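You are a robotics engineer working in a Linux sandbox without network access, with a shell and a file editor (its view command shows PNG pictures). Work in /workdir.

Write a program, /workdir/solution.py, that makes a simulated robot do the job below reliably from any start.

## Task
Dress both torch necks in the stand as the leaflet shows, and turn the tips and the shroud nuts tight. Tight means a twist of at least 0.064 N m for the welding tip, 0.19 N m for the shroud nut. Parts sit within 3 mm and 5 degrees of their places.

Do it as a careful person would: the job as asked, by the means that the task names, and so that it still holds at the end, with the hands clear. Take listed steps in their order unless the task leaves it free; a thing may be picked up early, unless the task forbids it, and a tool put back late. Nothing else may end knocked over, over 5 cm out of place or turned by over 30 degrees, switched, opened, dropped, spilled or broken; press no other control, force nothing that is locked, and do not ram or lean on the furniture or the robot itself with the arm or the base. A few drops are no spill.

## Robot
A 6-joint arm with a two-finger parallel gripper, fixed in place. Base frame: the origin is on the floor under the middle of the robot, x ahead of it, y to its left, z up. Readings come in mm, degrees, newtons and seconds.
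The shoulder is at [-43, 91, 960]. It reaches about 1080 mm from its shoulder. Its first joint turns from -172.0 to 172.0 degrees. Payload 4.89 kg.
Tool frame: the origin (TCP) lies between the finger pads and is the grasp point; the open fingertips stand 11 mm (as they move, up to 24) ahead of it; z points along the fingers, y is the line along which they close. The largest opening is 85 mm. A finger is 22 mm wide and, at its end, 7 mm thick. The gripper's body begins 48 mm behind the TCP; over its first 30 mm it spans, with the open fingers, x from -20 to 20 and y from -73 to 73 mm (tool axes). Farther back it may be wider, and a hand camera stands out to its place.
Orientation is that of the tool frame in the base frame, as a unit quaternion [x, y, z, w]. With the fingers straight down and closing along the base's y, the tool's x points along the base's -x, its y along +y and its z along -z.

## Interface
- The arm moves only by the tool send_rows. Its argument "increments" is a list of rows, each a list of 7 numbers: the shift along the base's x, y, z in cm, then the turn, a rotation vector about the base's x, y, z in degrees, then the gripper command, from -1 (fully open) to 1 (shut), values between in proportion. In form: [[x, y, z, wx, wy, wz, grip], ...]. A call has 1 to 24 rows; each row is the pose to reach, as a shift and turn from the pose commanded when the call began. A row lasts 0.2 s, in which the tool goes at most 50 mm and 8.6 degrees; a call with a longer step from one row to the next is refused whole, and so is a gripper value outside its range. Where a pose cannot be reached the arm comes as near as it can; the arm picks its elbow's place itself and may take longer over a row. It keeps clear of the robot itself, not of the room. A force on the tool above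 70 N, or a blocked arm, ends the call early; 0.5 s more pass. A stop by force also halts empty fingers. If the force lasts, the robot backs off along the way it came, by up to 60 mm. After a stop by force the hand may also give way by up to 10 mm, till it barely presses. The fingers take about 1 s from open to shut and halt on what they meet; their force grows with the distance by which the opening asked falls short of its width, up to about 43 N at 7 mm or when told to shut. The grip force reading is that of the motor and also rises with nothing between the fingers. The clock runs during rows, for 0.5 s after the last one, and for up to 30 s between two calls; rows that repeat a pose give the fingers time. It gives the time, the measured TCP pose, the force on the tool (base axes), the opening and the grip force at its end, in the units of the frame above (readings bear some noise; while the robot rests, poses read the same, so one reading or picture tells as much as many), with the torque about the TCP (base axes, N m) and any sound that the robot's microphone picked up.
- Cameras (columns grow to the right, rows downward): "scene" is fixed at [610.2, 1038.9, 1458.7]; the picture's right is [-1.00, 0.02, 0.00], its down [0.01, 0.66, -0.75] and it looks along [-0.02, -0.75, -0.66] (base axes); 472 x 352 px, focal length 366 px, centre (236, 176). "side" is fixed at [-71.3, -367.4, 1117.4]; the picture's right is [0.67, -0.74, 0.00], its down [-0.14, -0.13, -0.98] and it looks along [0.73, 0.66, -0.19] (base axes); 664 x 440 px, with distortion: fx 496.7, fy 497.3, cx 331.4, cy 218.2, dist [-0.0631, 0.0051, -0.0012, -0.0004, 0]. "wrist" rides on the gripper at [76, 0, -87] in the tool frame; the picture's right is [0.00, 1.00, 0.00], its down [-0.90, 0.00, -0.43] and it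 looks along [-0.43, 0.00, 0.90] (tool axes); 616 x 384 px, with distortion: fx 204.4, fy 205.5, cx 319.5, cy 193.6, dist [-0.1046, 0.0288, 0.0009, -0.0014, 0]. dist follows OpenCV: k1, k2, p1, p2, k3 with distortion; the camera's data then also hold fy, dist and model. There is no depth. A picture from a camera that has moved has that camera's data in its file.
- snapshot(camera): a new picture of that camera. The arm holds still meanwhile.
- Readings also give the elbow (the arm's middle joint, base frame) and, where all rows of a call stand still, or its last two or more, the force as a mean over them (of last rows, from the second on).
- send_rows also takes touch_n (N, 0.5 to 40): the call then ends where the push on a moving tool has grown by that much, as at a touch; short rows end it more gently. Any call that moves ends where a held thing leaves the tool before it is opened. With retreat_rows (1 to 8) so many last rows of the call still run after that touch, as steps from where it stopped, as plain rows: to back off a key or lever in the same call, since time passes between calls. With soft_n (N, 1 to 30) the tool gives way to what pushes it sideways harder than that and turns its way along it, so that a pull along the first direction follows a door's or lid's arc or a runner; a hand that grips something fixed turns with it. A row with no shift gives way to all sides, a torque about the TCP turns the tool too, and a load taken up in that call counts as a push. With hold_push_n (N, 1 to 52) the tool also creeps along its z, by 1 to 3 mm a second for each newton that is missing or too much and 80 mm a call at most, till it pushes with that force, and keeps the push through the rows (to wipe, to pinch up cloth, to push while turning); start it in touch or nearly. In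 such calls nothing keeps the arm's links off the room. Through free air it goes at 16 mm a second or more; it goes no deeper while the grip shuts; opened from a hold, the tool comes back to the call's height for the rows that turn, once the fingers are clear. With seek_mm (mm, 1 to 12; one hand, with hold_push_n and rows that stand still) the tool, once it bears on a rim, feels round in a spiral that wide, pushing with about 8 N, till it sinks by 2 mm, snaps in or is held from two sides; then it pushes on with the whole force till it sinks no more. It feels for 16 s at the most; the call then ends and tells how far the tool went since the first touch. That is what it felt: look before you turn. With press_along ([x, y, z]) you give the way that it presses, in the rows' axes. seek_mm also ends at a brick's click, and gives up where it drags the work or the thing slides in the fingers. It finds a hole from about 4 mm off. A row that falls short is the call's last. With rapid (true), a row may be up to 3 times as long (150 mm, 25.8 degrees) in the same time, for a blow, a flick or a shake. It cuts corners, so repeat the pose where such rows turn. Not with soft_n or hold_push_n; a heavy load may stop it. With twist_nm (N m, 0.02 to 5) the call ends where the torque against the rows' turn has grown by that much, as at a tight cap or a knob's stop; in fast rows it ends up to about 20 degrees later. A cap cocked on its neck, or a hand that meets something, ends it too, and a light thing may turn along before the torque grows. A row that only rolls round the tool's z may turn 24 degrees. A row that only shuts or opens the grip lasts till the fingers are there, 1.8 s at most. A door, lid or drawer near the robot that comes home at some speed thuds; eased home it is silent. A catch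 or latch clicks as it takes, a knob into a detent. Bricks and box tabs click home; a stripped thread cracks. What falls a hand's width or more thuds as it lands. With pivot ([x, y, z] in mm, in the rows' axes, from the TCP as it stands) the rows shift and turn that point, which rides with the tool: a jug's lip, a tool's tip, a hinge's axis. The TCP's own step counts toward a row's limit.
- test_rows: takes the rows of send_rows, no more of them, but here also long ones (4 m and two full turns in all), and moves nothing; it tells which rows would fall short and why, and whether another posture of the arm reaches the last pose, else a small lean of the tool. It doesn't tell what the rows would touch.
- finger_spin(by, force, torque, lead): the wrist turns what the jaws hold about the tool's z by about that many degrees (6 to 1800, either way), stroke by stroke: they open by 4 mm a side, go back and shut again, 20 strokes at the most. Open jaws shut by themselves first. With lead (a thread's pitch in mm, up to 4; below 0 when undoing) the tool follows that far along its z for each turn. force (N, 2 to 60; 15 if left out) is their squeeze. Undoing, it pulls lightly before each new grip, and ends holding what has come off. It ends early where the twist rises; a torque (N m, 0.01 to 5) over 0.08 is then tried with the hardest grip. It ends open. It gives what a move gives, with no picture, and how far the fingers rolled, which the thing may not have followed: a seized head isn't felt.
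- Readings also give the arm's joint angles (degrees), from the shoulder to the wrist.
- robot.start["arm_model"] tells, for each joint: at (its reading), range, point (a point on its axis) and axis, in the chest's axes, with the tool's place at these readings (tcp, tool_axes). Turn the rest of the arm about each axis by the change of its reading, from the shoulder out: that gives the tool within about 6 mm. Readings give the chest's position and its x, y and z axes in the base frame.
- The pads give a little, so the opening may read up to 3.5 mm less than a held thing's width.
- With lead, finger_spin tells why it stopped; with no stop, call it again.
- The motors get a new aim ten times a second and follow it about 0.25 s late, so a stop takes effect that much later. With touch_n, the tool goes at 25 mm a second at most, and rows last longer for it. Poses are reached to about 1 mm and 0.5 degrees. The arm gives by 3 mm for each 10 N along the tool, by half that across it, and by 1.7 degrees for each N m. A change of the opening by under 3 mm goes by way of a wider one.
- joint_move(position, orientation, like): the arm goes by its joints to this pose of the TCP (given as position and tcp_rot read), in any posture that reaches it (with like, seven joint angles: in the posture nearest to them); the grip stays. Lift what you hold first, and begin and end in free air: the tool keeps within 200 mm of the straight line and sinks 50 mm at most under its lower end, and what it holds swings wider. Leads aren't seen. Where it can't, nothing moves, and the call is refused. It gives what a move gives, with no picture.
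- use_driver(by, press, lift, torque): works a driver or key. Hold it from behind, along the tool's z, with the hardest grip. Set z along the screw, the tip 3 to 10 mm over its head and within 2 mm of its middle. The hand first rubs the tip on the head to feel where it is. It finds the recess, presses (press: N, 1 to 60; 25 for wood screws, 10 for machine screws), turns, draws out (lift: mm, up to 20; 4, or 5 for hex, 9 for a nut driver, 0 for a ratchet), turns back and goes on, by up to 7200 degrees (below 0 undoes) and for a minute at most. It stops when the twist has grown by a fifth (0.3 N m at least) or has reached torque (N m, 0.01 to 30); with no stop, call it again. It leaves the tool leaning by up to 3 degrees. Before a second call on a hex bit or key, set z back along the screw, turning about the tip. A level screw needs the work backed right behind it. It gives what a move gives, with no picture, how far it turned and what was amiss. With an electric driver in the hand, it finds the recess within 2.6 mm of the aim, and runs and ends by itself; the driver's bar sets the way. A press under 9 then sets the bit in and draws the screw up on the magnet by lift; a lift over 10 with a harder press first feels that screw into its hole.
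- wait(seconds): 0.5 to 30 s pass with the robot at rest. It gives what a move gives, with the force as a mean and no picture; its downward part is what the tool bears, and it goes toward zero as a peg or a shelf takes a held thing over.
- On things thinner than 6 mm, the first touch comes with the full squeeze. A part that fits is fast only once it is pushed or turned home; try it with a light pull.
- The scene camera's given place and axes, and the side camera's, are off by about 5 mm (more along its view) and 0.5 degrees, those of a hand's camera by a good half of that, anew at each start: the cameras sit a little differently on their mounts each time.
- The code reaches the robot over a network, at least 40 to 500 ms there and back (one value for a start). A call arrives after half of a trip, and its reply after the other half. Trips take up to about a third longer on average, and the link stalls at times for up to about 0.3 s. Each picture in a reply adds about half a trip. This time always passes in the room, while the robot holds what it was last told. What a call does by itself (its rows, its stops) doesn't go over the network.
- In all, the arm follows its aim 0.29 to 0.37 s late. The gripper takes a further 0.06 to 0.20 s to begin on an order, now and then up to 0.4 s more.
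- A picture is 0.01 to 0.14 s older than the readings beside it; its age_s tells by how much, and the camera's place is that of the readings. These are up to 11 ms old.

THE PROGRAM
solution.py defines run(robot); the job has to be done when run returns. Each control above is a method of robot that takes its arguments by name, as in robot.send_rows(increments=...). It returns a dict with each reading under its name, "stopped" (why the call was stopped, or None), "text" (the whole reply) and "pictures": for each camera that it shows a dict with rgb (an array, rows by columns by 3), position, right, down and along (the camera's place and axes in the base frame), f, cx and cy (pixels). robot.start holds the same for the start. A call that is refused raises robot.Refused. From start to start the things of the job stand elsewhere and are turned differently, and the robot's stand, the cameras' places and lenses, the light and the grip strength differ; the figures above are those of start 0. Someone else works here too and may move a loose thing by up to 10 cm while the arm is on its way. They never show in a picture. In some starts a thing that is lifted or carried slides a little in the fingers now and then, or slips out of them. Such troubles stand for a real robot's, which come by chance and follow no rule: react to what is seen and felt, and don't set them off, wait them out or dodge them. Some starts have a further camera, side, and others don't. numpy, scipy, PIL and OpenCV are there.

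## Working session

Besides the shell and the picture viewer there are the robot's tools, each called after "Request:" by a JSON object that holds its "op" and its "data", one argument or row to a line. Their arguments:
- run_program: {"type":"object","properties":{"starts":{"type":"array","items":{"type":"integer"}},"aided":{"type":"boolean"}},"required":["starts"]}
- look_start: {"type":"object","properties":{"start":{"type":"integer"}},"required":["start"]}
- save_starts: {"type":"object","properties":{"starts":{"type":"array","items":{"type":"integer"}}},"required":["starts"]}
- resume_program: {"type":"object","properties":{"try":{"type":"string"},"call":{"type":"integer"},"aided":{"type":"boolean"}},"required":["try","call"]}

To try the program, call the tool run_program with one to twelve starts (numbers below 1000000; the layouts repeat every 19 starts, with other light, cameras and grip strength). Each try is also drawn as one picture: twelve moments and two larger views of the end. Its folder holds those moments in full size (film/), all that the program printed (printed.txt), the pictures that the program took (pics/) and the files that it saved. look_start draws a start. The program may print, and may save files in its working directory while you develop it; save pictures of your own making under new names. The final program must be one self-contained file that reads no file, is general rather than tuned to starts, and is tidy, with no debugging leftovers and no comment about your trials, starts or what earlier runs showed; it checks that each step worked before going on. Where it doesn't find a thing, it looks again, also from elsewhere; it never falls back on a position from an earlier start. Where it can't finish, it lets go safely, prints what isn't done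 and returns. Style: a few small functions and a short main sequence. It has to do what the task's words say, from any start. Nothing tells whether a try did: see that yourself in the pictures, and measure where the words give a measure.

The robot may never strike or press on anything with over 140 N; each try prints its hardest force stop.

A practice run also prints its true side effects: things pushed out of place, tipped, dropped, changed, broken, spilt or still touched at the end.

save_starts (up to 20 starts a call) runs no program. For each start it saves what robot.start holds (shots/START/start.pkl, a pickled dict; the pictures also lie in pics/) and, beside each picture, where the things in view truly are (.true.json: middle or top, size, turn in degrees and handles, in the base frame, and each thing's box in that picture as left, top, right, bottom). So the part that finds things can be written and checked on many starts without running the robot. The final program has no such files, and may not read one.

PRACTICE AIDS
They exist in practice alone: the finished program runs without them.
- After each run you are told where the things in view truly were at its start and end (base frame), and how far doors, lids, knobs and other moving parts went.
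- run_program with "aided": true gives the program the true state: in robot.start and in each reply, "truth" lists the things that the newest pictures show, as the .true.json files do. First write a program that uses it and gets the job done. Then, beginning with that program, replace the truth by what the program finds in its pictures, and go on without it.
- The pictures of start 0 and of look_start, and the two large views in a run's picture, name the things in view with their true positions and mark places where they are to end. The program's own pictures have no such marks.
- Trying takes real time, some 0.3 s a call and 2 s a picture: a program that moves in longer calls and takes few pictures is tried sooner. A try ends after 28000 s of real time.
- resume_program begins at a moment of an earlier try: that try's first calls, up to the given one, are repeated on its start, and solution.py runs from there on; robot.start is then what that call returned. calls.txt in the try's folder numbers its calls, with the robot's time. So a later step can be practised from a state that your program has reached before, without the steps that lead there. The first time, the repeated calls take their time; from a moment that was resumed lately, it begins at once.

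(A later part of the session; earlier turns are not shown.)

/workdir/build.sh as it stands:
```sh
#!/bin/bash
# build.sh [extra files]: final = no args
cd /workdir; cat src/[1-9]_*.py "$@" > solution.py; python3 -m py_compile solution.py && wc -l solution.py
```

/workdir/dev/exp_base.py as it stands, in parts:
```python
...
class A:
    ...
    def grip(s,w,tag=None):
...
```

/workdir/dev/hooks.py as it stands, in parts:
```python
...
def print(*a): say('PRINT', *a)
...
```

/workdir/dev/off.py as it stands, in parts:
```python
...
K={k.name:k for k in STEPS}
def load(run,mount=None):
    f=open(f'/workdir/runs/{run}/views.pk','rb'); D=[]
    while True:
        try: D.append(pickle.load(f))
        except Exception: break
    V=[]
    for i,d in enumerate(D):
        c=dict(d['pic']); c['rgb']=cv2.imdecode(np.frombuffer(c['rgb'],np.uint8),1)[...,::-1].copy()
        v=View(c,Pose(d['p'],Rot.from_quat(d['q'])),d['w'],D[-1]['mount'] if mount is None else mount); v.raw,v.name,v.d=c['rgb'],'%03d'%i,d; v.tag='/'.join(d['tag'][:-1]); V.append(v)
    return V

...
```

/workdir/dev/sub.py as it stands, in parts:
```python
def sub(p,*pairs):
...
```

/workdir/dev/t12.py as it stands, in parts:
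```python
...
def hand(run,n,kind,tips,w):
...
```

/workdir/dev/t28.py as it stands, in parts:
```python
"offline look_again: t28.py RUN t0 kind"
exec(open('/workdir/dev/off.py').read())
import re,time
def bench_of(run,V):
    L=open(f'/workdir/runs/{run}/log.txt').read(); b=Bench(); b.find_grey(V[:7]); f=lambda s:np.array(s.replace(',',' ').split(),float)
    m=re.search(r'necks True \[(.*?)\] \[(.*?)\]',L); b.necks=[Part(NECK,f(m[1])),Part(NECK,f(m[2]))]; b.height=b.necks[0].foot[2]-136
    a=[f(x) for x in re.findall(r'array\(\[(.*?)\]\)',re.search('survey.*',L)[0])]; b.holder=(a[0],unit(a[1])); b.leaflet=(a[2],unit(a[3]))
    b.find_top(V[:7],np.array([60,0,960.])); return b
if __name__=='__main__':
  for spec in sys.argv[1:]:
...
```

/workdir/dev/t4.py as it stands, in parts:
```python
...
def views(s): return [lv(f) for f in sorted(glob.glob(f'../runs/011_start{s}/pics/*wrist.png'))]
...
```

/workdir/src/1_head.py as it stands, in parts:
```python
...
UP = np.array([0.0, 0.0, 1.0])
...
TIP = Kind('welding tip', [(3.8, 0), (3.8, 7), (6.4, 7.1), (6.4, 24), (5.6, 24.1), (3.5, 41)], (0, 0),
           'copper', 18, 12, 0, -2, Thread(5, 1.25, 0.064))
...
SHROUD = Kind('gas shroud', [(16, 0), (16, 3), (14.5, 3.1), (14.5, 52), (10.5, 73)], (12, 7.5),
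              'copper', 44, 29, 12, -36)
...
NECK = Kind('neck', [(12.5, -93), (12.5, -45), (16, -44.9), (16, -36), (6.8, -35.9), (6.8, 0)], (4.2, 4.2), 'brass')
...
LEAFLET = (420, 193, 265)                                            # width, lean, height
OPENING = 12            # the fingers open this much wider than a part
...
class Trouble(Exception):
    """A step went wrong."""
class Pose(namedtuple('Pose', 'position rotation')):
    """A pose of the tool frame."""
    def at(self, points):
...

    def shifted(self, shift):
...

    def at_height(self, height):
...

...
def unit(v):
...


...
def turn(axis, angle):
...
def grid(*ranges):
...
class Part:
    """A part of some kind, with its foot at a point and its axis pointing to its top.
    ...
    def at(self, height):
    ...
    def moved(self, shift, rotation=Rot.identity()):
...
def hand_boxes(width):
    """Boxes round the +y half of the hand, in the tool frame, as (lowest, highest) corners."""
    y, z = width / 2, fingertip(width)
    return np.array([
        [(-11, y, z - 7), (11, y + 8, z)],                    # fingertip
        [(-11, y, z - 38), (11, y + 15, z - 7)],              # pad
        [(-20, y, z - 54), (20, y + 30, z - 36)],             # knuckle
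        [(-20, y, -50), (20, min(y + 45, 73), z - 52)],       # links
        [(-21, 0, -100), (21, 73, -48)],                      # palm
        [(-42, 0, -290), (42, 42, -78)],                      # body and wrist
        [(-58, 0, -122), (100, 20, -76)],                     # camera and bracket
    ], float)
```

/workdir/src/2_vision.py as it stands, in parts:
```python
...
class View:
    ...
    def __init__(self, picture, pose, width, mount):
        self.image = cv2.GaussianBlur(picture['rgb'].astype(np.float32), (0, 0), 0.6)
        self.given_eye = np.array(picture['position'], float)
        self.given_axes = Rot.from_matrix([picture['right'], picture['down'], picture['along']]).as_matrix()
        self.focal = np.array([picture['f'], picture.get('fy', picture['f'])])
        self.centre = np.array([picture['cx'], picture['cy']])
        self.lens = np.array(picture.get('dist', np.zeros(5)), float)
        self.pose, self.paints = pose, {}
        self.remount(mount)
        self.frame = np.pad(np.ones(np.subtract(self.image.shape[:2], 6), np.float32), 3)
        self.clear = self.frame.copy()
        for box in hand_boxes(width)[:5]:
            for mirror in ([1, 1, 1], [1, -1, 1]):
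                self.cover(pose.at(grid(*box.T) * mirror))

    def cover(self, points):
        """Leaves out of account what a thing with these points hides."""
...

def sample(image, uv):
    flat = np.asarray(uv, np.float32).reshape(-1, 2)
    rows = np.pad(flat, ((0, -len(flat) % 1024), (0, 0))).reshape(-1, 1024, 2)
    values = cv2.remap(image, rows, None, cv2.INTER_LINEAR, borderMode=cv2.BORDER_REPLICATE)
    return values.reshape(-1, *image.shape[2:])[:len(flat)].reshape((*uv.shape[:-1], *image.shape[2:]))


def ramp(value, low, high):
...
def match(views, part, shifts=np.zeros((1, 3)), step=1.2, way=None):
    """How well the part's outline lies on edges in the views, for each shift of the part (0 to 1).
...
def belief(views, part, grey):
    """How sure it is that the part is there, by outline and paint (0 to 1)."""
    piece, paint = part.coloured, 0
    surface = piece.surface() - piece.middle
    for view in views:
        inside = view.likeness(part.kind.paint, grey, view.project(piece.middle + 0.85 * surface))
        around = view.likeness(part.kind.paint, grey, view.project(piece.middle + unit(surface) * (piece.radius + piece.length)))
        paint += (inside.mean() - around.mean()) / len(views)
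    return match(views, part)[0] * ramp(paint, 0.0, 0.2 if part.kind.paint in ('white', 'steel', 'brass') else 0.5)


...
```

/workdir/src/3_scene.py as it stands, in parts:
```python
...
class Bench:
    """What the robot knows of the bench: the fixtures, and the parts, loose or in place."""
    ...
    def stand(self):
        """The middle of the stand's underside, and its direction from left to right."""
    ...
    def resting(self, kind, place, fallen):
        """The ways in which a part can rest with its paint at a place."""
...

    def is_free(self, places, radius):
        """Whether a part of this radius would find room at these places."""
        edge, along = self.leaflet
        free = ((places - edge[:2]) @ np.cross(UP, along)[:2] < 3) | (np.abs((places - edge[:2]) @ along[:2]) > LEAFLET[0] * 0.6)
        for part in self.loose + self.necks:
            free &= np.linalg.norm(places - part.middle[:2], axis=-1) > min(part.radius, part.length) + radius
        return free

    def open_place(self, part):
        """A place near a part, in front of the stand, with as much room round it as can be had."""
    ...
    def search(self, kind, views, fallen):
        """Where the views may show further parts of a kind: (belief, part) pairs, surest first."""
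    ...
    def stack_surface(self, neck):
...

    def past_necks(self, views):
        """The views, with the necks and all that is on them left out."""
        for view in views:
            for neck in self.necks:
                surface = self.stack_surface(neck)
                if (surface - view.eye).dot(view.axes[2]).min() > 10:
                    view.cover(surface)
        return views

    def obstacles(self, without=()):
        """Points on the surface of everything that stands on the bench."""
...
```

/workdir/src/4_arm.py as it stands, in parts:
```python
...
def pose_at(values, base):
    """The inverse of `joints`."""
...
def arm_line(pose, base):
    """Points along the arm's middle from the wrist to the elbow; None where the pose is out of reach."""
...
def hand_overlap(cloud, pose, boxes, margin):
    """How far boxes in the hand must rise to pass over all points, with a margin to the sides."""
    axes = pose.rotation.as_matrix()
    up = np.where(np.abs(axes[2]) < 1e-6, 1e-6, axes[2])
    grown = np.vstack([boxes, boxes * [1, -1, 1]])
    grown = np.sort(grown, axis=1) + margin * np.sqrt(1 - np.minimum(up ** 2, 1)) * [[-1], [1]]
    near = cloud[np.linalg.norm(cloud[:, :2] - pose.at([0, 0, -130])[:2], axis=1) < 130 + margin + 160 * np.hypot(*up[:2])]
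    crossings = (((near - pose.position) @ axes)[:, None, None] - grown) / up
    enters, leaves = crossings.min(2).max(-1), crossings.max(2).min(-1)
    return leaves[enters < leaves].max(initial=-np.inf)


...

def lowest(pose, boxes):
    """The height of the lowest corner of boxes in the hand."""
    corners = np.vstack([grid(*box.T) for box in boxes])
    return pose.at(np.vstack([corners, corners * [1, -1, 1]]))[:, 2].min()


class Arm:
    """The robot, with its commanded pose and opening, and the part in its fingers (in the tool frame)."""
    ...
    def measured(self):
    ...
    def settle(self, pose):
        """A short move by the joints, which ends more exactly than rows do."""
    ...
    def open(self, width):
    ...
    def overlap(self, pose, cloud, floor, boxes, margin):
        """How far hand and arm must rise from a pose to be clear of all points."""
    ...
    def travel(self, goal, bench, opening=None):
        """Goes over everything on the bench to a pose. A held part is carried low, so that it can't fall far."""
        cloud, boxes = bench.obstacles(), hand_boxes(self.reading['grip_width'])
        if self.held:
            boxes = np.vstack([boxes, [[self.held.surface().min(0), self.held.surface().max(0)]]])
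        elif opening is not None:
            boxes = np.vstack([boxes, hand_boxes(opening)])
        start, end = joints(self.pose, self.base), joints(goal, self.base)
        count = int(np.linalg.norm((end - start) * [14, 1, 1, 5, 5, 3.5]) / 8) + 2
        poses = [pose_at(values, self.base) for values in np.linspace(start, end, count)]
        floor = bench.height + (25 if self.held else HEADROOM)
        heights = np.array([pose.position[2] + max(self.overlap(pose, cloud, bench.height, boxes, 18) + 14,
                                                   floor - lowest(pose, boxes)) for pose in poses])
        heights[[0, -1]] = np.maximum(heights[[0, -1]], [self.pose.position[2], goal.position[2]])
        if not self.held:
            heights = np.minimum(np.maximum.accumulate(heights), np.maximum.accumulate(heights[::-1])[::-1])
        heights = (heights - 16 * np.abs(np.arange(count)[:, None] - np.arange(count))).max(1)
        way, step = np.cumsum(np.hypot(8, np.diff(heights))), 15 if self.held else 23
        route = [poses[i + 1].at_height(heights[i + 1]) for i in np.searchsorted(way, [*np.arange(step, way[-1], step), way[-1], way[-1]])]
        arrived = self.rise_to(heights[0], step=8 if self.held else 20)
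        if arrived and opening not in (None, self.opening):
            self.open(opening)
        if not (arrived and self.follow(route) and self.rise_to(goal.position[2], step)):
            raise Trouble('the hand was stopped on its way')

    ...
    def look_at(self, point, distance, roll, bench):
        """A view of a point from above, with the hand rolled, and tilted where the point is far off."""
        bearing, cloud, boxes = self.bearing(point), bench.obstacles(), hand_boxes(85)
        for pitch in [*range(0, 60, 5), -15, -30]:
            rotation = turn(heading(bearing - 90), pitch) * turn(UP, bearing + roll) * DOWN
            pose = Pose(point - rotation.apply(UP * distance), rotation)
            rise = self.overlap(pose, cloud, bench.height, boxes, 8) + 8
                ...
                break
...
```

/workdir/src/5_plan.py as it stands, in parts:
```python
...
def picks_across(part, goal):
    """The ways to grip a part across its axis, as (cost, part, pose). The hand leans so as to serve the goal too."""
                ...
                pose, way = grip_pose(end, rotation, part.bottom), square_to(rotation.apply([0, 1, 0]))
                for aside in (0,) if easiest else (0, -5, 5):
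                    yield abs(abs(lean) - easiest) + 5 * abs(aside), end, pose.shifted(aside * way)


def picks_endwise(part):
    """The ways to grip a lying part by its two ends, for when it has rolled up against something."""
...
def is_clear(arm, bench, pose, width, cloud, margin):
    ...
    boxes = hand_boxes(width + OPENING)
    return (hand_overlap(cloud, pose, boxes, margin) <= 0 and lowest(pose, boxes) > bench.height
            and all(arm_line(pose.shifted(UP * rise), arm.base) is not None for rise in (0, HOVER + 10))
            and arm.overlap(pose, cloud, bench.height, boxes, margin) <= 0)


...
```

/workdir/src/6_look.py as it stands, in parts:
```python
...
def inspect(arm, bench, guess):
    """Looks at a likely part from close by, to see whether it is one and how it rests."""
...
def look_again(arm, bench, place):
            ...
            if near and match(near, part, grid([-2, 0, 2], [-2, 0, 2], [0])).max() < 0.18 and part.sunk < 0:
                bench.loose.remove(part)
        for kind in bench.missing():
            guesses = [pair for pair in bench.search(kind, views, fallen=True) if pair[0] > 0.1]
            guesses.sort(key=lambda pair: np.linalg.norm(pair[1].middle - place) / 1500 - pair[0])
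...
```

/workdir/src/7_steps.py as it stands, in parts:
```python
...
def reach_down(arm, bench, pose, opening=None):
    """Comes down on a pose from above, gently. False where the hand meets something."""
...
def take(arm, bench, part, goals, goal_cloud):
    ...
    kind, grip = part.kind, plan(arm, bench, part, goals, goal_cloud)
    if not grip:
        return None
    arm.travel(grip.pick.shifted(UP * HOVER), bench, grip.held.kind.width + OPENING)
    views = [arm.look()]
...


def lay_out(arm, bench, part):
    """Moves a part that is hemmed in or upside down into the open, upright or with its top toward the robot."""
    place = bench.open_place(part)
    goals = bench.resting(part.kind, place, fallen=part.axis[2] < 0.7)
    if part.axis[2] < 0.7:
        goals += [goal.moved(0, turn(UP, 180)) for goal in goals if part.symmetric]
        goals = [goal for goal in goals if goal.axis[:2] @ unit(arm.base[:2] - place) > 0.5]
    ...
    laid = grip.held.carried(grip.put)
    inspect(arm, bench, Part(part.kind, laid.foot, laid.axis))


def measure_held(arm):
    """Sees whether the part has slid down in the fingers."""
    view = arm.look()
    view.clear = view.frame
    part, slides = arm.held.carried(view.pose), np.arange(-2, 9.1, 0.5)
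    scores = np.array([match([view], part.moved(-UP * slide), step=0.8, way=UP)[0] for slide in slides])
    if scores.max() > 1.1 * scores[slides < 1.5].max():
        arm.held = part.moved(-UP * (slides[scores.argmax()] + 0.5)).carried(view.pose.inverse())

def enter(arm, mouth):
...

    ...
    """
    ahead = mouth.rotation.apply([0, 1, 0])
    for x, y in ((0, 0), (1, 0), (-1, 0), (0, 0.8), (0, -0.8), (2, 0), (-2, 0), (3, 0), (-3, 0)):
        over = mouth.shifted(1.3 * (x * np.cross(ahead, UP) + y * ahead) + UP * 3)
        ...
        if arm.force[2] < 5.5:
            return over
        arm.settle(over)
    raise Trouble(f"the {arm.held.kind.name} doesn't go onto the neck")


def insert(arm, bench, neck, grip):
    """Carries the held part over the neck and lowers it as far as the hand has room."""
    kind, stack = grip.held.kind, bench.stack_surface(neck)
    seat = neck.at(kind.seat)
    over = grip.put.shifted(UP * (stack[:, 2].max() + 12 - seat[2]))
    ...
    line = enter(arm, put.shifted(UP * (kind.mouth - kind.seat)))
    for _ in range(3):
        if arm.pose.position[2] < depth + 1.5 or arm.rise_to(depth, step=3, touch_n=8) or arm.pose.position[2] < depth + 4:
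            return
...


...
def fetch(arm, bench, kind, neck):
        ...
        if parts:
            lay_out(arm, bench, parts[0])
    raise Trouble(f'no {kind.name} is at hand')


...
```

```bash
cd /workdir && cat dev/sub.py && python3 - <<'E'
import sys; sys.path.insert(0,'dev')
from sub import sub
sub('src/3_scene.py',
("""        edge, along = self.leaflet
        free = ((places - edge[:2]) @ np.cross(UP, along)[:2] < 3) | (np.abs((places - edge[:2]) @ along[:2]) > LEAFLET[0] * 0.6)
""","""        edge, along = self.leaflet
        free = ((places - edge[:2]) @ np.cross(UP, along)[:2] < 3) | (np.abs((places - edge[:2]) @ along[:2]) > LEAFLET[0] * 0.6)
        free &= self.off_wall(places) > 50
"""),
("""    def is_free(self, places, radius):""",
'''    def off_wall(self, places):
        """How far places lie in front of the wall, which stands behind the leaflet."""
        return LEAFLET[1] - (places[..., :2] - self.leaflet[0][:2]) @ np.cross(UP, self.stand[1])[:2]

    def before_wall(self, pose):
        """The hand's pose, drawn back as far as need be to stay off the wall."""
        if self.leaflet is None:
            return pose
        return pose.shifted(np.cross(UP, self.stand[1]) * min(self.off_wall(corners(pose, hand_boxes(85))).min() - 10, 0))

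    def is_free(self, places, radius):'''),
('''    def past_necks(self, views):
        """The views, with the necks and all that is on them left out."""
        for view in views:
            for neck in self.necks:
                surface = self.stack_surface(neck)
                if (surface - view.eye).dot(view.axes[2]).min() > 10:
                    view.cover(surface)
        return views
''','''    def past_necks(self, views):
        """The views, with the necks and all that is on them left out."""
        return leave_out(views, [self.stack_surface(neck) for neck in self.necks])
'''))
sub('src/2_vision.py',
('''def sample(image, uv):''','''def leave_out(views, surfaces):
    """The views, without what the things with these surfaces hide."""
    for view in views:
        for surface in surfaces:
            if (surface - view.eye).dot(view.axes[2]).min() > 10:
                view.cover(surface)
    return views


def sample(image, uv):'''),
("""        for box in hand_boxes(width)[:5]:
            for mirror in ([1, 1, 1], [1, -1, 1]):
                self.cover(pose.at(grid(*box.T) * mirror))
""","""        for points in corners(pose, hand_boxes(width)[:5]).reshape(-1, 8, 3):
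            self.cover(points)
"""),
("""    return match(views, part)[0] * ramp(paint, 0.0, 0.2 if part.kind.paint in ('white', 'steel', 'brass') else 0.5)""",
"""    plenty = 0.2 if part.kind.paint in ('white', 'steel', 'brass') else 0.35 if part.kind is TIP else 0.5
    return match(views, part)[0] * ramp(paint, 0.0, plenty)"""))
sub('src/1_head.py',
("""        [(-58, 0, -122), (100, 20, -76)],                     # camera and bracket
    ], float)
""",'''        [(-58, 0, -122), (100, 20, -76)],                     # camera and bracket
    ], float)


def corners(pose, boxes):
    """The corners of boxes in the hand, for both of its halves."""
    half = np.vstack([grid(*box.T) for box in boxes])
    return pose.at(np.vstack([half, half * [1, -1, 1]]))


def lowest(pose, boxes):
    return corners(pose, boxes)[:, 2].min()
'''))
sub('src/4_arm.py',
('''def lowest(pose, boxes):
    """The height of the lowest corner of boxes in the hand."""
    corners = np.vstack([grid(*box.T) for box in boxes])
    return pose.at(np.vstack([corners, corners * [1, -1, 1]]))[:, 2].min()


''',''),
("poses = [pose_at(values, self.base) for values in np.linspace(start, end, count)]","poses = [bench.before_wall(pose_at(values, self.base)) for values in np.linspace(start, end, count)]"),
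("pose = Pose(point - rotation.apply(UP * distance), rotation)","pose = bench.before_wall(Pose(point - rotation.apply(UP * distance), rotation))"))
sub('src/5_plan.py',
("""lowest(pose, boxes) > bench.height
""","""lowest(pose, boxes) > bench.height
            and np.allclose(bench.before_wall(pose).position, pose.position)
"""))
sub('src/6_look.py',
("""                bench.loose.remove(part)
        for kind""","""                bench.loose.remove(part)
        leave_out(views, [part.surface() for part in bench.loose if part.kind is SHROUD])
        for kind"""))
sub('src/7_steps.py',
("""    ahead = mouth.rotation.apply([0, 1, 0])
""","""    ahead, stops = mouth.rotation.apply([0, 1, 0]), np.zeros((0, 3))
"""),
("""            return over
        arm.settle(over)
    raise Trouble(f"the {arm.held.kind.name} doesn't go onto the neck")
""","""            return over
        stops = np.vstack([stops, arm.measured.position])
        arm.settle(over)
    if np.ptp(stops[:, 2]) < 1.3:
        raise Trouble(f"the {arm.held.kind.name} doesn't go onto the neck")
    deepest = stops[stops[:, 2] < stops[:, 2].min() + 0.5].mean(0)
    arm.settle(Pose(deepest, over.rotation).at_height(over.position[2]))
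    return arm.pose
"""))
E
for s in 41 56 57 58; do echo == $s; grep -E "necks True|survey:|plan NONE" runs/024_start$s/log.txt | uniq -f1 | head -4 | cut -c1-200; python3 - <<E
import pickle
f=open('runs/024_start$s/views.pk','rb'); d=pickle.load(f)
E
grep -m1 -o "Trying again: there.*" runs/024_start$s/log.txt; done; ls runs/024_start41; head -3 runs/024_start41/calls.txt | cut -c1-200
```

```text
def sub(p,*pairs):
    s=open(p).read()
    for a,b in pairs:
        assert a in s,(p,a); s=s.replace(a,b)
    open(p,'w').write(s)
== 41
 112.6 necks True [819.75 260.18 876.13] [819.72 140.23 876.13] 119.94 mount [ 2.06  0.31 -4.85  0.13 -0.36 -0.13]
 112.6 survey: missing [] holder (array([933.74, -33.8 , 740.13]), array([-0.07, -1.  ,  0.  ])) leaflet (array([981.74, 233.2 , 740.13]), array([-0.04, -1.  ,  0.  ]))
1127.0  plan NONE welding tip [906.7 -21.4 761.2] ax [-0.03  0.    1.  ]
Trying again: there is no room to grip the welding tip.
== 56
 116.7 necks True [719.79 310.25 876.13] [719.7  190.27 876.13] 119.98 mount [ 1.25  1.51 -3.9   0.12 -0.03 -0.09]
 116.7 survey: missing [] holder (array([773.74, -34.74, 740.13]), array([ 0.14, -0.99,  0.  ])) leaflet (array([875.74, 295.26, 740.13]), array([ 0.03, -1.  ,  0.  ]))
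 315.1  plan NONE neck liner [742.9 102.2 743.7] ax [-0.4   0.92  0.03]
Trying again: there is no room to grip the neck liner.
== 57
 114.1 necks True [819.86 359.58 876.23] [820.   239.83 876.23] 119.75 mount [-0.98 -0.38 -0.68 -0.25 -0.53 -0.05]
 114.1 survey: missing [] holder (array([771.93,  62.71, 740.23]), array([-0.17, -0.98,  0.  ])) leaflet (array([990.93, 290.71, 740.23]), array([-0.1 , -0.99,  0.  ]))
 721.0  plan NONE gas diffuser [861.2 367.9 763.2] ax [0.01 0.01 1.  ]
Trying again: there is no room to grip the gas diffuser.
== 58
 139.9 necks True [719.73 309.97 876.13] [719.71 190.15 876.13] 119.82 mount [ 0.41 -0.08 -4.2   0.05 -0.16  0.03]
 139.9 survey: missing [] holder (array([815.72, -19.94, 740.13]), array([ 0.28, -0.96,  0.  ])) leaflet (array([899.72, 238.06, 740.13]), array([-0.1 , -0.99,  0.  ]))
 528.0  plan NONE gas diffuser [777.  321.3 750.2] ax [0.01 0.   1.  ]
Trying again: there is no room to grip the gas diffuser.
calls.txt
film
film.png
log.txt
moves.txt
pics
printed.txt
solution.py
views.pk
1 4.9 s send_rows
2 7.6 s send_rows
3 8.6 s wait
```

```bash
cd /workdir && cat > dev/t29.py <<'E'
"offline plan for stuck cases: t29.py RUN"
exec(open('/workdir/dev/off.py').read())
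import re,time
def setup(run):
    s=int(run.split('start')[1])
    class R: start=pickle.load(open(f'/workdir/shots/{s%19}/start.pkl','rb'))
    arm=Arm(R); L=open(f'/workdir/runs/{run}/log.txt').read(); b=Bench(); f=lambda s:np.array(s.replace(',',' ').split(),float)
    m=re.search(r'necks True \[(.*?)\] \[(.*?)\]',L); b.necks=[Part(NECK,f(m[1])),Part(NECK,f(m[2]))]; b.height=b.necks[0].foot[2]-136
    a=[f(x) for x in re.findall(r'array\(\[(.*?)\]\)',re.search('survey.*',L)[0])]; b.holder=(a[0],unit(a[1])); b.leaflet=(a[2],unit(a[3]))
    m=re.search(r'([\d.]+)  plan NONE (.*?) \[(.*?)\] ax \[(.*?)\]',L); t0=float(m[1]); k=K[m[2]]; ax=unit(f(m[4])); p=Part(k,f(m[3])-ax*k.outer[-1][1]/2,ax)
    fh=open(f'/workdir/runs/{run}/views.pk','rb'); T=[]
    while True:
        d=pickle.load(fh)
        if d['t']>t0: break
        T=d['truth'] if len(d['truth'])>=len(T)-3 else T
    b.loose=[p]
    for t in T:
        if t['name'] in K and np.linalg.norm(p.middle-t['centre'])>6:
            q=Part(K[t['name']],np.array(t['centre'])-UP*K[t['name']].outer[-1][1]/2)
            (b.placed if q.middle[2]>830 else b.loose).append(q)
    return arm,b,p
def goals_for(arm,b,part):
    place=b.open_place(part); goals=b.resting(part.kind,place,fallen=part.axis[2]<0.7)
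    if part.axis[2]<0.7:
        goals += [goal.moved(0, turn(UP, 180)) for goal in goals if part.symmetric]
        goals = [goal for goal in goals if goal.axis[:2] @ unit(arm.base[:2] - place) > 0.5]
    return goals
if __name__=='__main__':
  for run in sys.argv[1:]:
    arm,b,p=setup(run); n=b.necks[0]; print(run,'base',arm.base,p.kind.name,p.middle,[(q.kind.name,q.middle.round().tolist()) for q in b.loose+b.placed if 0<np.linalg.norm((q.middle-p.middle)[:2])<110])
    cloud=b.obstacles([p])
    for goal in (Part(p.kind,n.at(p.kind.seat)),goals_for(arm,b,p)[0]):
        t=time.time(); picks=[*picks_across(p,goal),*(picks_endwise(p) if goal.axis[2]<0.7 else [])]; st=np.zeros(4,int); best=99
        for c,q,pose in picks:
            boxes=hand_boxes(q.kind.width+OPENING); h=hand_overlap(cloud,pose,boxes,1); r=all(arm_line(pose.shifted(UP*x),arm.base) is not None for x in (0,70))
            st+=[1,h<=0,r,h<=0 and r and arm.overlap(pose,cloud,b.height,boxes,1)<=0]
            if r: best=min(best,h)
        print('   all, hand free, reachable, all ok',st,'least overlap %.1f'%best,'%.0fs'%(time.time()-t))
E
OMP_NUM_THREADS=1 python3 dev/t29.py 024_start41 024_start56 024_start57 024_start58
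```

```text
024_start41 base [ 60.    0.1 959.8] welding tip [906.7 -21.4 761.2] []
   all, hand free, reachable, all ok [1224    0  877    0] least overlap 27.5 29s
   all, hand free, reachable, all ok [1224    0  877    0] least overlap 27.5 27s
024_start56 base [ 60.1   0.  960.1] neck liner [742.9 102.2 743.7] [('gas shroud', [662.0, 83.0, 776.0]), ('spatter guard', [810.0, 87.0, 747.0])]
   all, hand free, reachable, all ok [42  0 42  0] least overlap 16.7 2s
   all, hand free, reachable, all ok [292   0 216   0] least overlap 3.5 12s
024_start57 base [ 60.   -0.1 960. ] gas diffuser [861.2 367.9 763.2] [('gas diffuser', [823.0, 457.0, 750.0]), ('neck liner', [820.0, 360.0, 840.0]), ('insulator ring', [820.0, 360.0, 847.0])]
   all, hand free, reachable, all ok [1224   36  674    0] least overlap 18.3 36s
   all, hand free, reachable, all ok [1224   36  674    0] least overlap 18.3 36s
024_start58 base [ 60.1   0.  959.9] gas diffuser [777.  321.3 750.2] [('gas shroud', [781.0, 280.0, 776.0]), ('gas diffuser', [818.0, 383.0, 750.0]), ('insulator ring', [720.0, 310.0, 847.0])]
   all, hand free, reachable, all ok [1224    0  992    0] least overlap 7.2 45s
   all, hand free, reachable, all ok [1224    0  992    0] least overlap 7.2 39s
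```

```bash
cd /workdir && python3 - <<'E'
import sys; sys.path.insert(0,'dev')
from sub import sub
sub('src/1_head.py',
("""        [(-42, 0, -290), (42, 42, -78)],                      # body and wrist
""","""        *[[(-x, 0, -290), (x, y, -78)] for x, y in ((42, 24), (34.5, 34.5), (24, 42))],     # round body and wrist
"""))
sub('src/4_arm.py',
("""    crossings = (((near - pose.position) @ axes)[:, None, None] - grown) / up
    enters, leaves = crossings.min(2).max(-1), crossings.max(2).min(-1)
""","""    crossings = ((near - pose.position) @ axes / up).T.copy()[:, None] - (grown / up).transpose(1, 2, 0).copy()[..., None]
    enters, leaves = np.minimum(*crossings).max(0), np.maximum(*crossings).min(0)
"""))
sub('src/5_plan.py',
("for aside in (0,) if easiest else (0, -5, 5):","for aside in (0,) if easiest == 45 else (0, -5, 5, -8, 8):"))
sub('src/7_steps.py',
('''into the open, upright or with its top toward the robot."""
''','''into the open, upright or with its top toward the robot.

    False where it can't be gripped.
    """
'''),
("""    if not grip:
        raise Trouble(f'there is no room to grip the {part.kind.name}')
    reach_down(arm, bench, grip.put.shifted(UP))""","""    if not grip:
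        return False
    reach_down(arm, bench, grip.put.shifted(UP))"""),
("""    inspect(arm, bench, Part(part.kind, laid.foot, laid.axis))
""",'''    inspect(arm, bench, Part(part.kind, laid.foot, laid.axis))
    return True


def make_room(arm, bench, part):
    """Moves a part into the open, or else one that stands in the hand's way."""
    distance = lambda other: np.linalg.norm(other.middle - part.middle)
    crowd = sorted((other for other in bench.loose if distance(other) < 110 and other.sunk < 0), key=distance)
    if not any(lay_out(arm, bench, other) for other in crowd):
        raise Trouble(f'there is no room to grip the {part.kind.name}')
'''),
("""            lay_out(arm, bench, parts[0])""","""            make_room(arm, bench, parts[0])"""),
("""    for _ in range(3):
        parts = sorted""","""    for _ in range(4):
        parts = sorted"""))
E
OMP_NUM_THREADS=1 python3 dev/t29.py 024_start41 024_start56 024_start57 024_start58;  OMP_NUM_THREADS=1 timeout 500 python3 dev/t27.py "'between' in c[0]"
```

```text
024_start41 base [ 60.    0.1 959.8] welding tip [906.7 -21.4 761.2] []
   all, hand free, reachable, all ok [2040    0 1463    0] least overlap 22.7 5s
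   all, hand free, reachable, all ok [2040    0 1463    0] least overlap 22.7 5s
024_start56 base [ 60.1   0.  960.1] neck liner [742.9 102.2 743.7] [('gas shroud', [662.0, 83.0, 776.0]), ('spatter guard', [810.0, 87.0, 747.0])]
   all, hand free, reachable, all ok [42  0 42  0] least overlap 13.5 0s
   all, hand free, reachable, all ok [460   0 384   0] least overlap 0.3 2s
024_start57 base [ 60.   -0.1 960. ] gas diffuser [861.2 367.9 763.2] [('gas diffuser', [823.0, 457.0, 750.0]), ('neck liner', [820.0, 360.0, 840.0]), ('insulator ring', [820.0, 360.0, 847.0])]
   all, hand free, reachable, all ok [2040   71 1123    0] least overlap 16.5 6s
   all, hand free, reachable, all ok [2040   71 1123    0] least overlap 16.5 6s
024_start58 base [ 60.1   0.  959.9] gas diffuser [777.  321.3 750.2] [('gas shroud', [781.0, 280.0, 776.0]), ('gas diffuser', [818.0, 383.0, 750.0]), ('insulator ring', [720.0, 310.0, 847.0])]
   all, hand free, reachable, all ok [2040    0 1650    0] least overlap 6.4 6s
   all, hand free, reachable, all ok [2040    0 1650    0] least overlap 6.4 7s
neck liner between           layout ([-0.77, -0.0, 0.64], 8, 42) 1s
neck liner between2          NONE None 1s
insulator ring between       NONE None 3s
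insulator ring between2      NONE None 2s
insulator ring up between    NONE None 9s
gas diffuser between         layout ([0.77, -0.0, 0.64], 22, 40) 3s
gas diffuser between2        NONE None 3s
gas diffuser up between      NONE None 9s
welding tip between          layout ([-0.77, 0.0, 0.64], 12, 40) 2s
welding tip between2         NONE None 2s
spatter guard between        NONE None 3s
spatter guard between2       NONE None 3s
spatter guard up between     NONE None 10s
gas shroud between           NONE None 2s
gas shroud between2          NONE None 2s
gas shroud up between        direct ([0.0, 0.0, -1.0], 29, 0) 0s
shroud nut between           NONE None 2s
shroud nut between2          NONE None 2s
shroud nut up between        NONE None 12s
```

```bash
cd /workdir && python3 - <<'E'
import sys; sys.path.insert(0,'dev')
from sub import sub
sub('src/5_plan.py',
("for aside in (0,) if easiest == 45 else (0, -5, 5, -8, 8):","for aside in {45: (0,), 90: (0, -6, 6, -12, 12)}.get(easiest, (0, -5, 5, -8, 8)):"))
E
OMP_NUM_THREADS=1 python3 dev/t29.py 024_start56; ./build.sh dev/hooks.py
```

```text
024_start56 base [ 60.1   0.  960.1] neck liner [742.9 102.2 743.7] [('gas shroud', [662.0, 83.0, 776.0]), ('spatter guard', [810.0, 87.0, 747.0])]
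   all, hand free, reachable, all ok [42  0 42  0] least overlap 13.5 0s
   all, hand free, reachable, all ok [460  11 384  11] least overlap -29.3 2s
1300 solution.py
```

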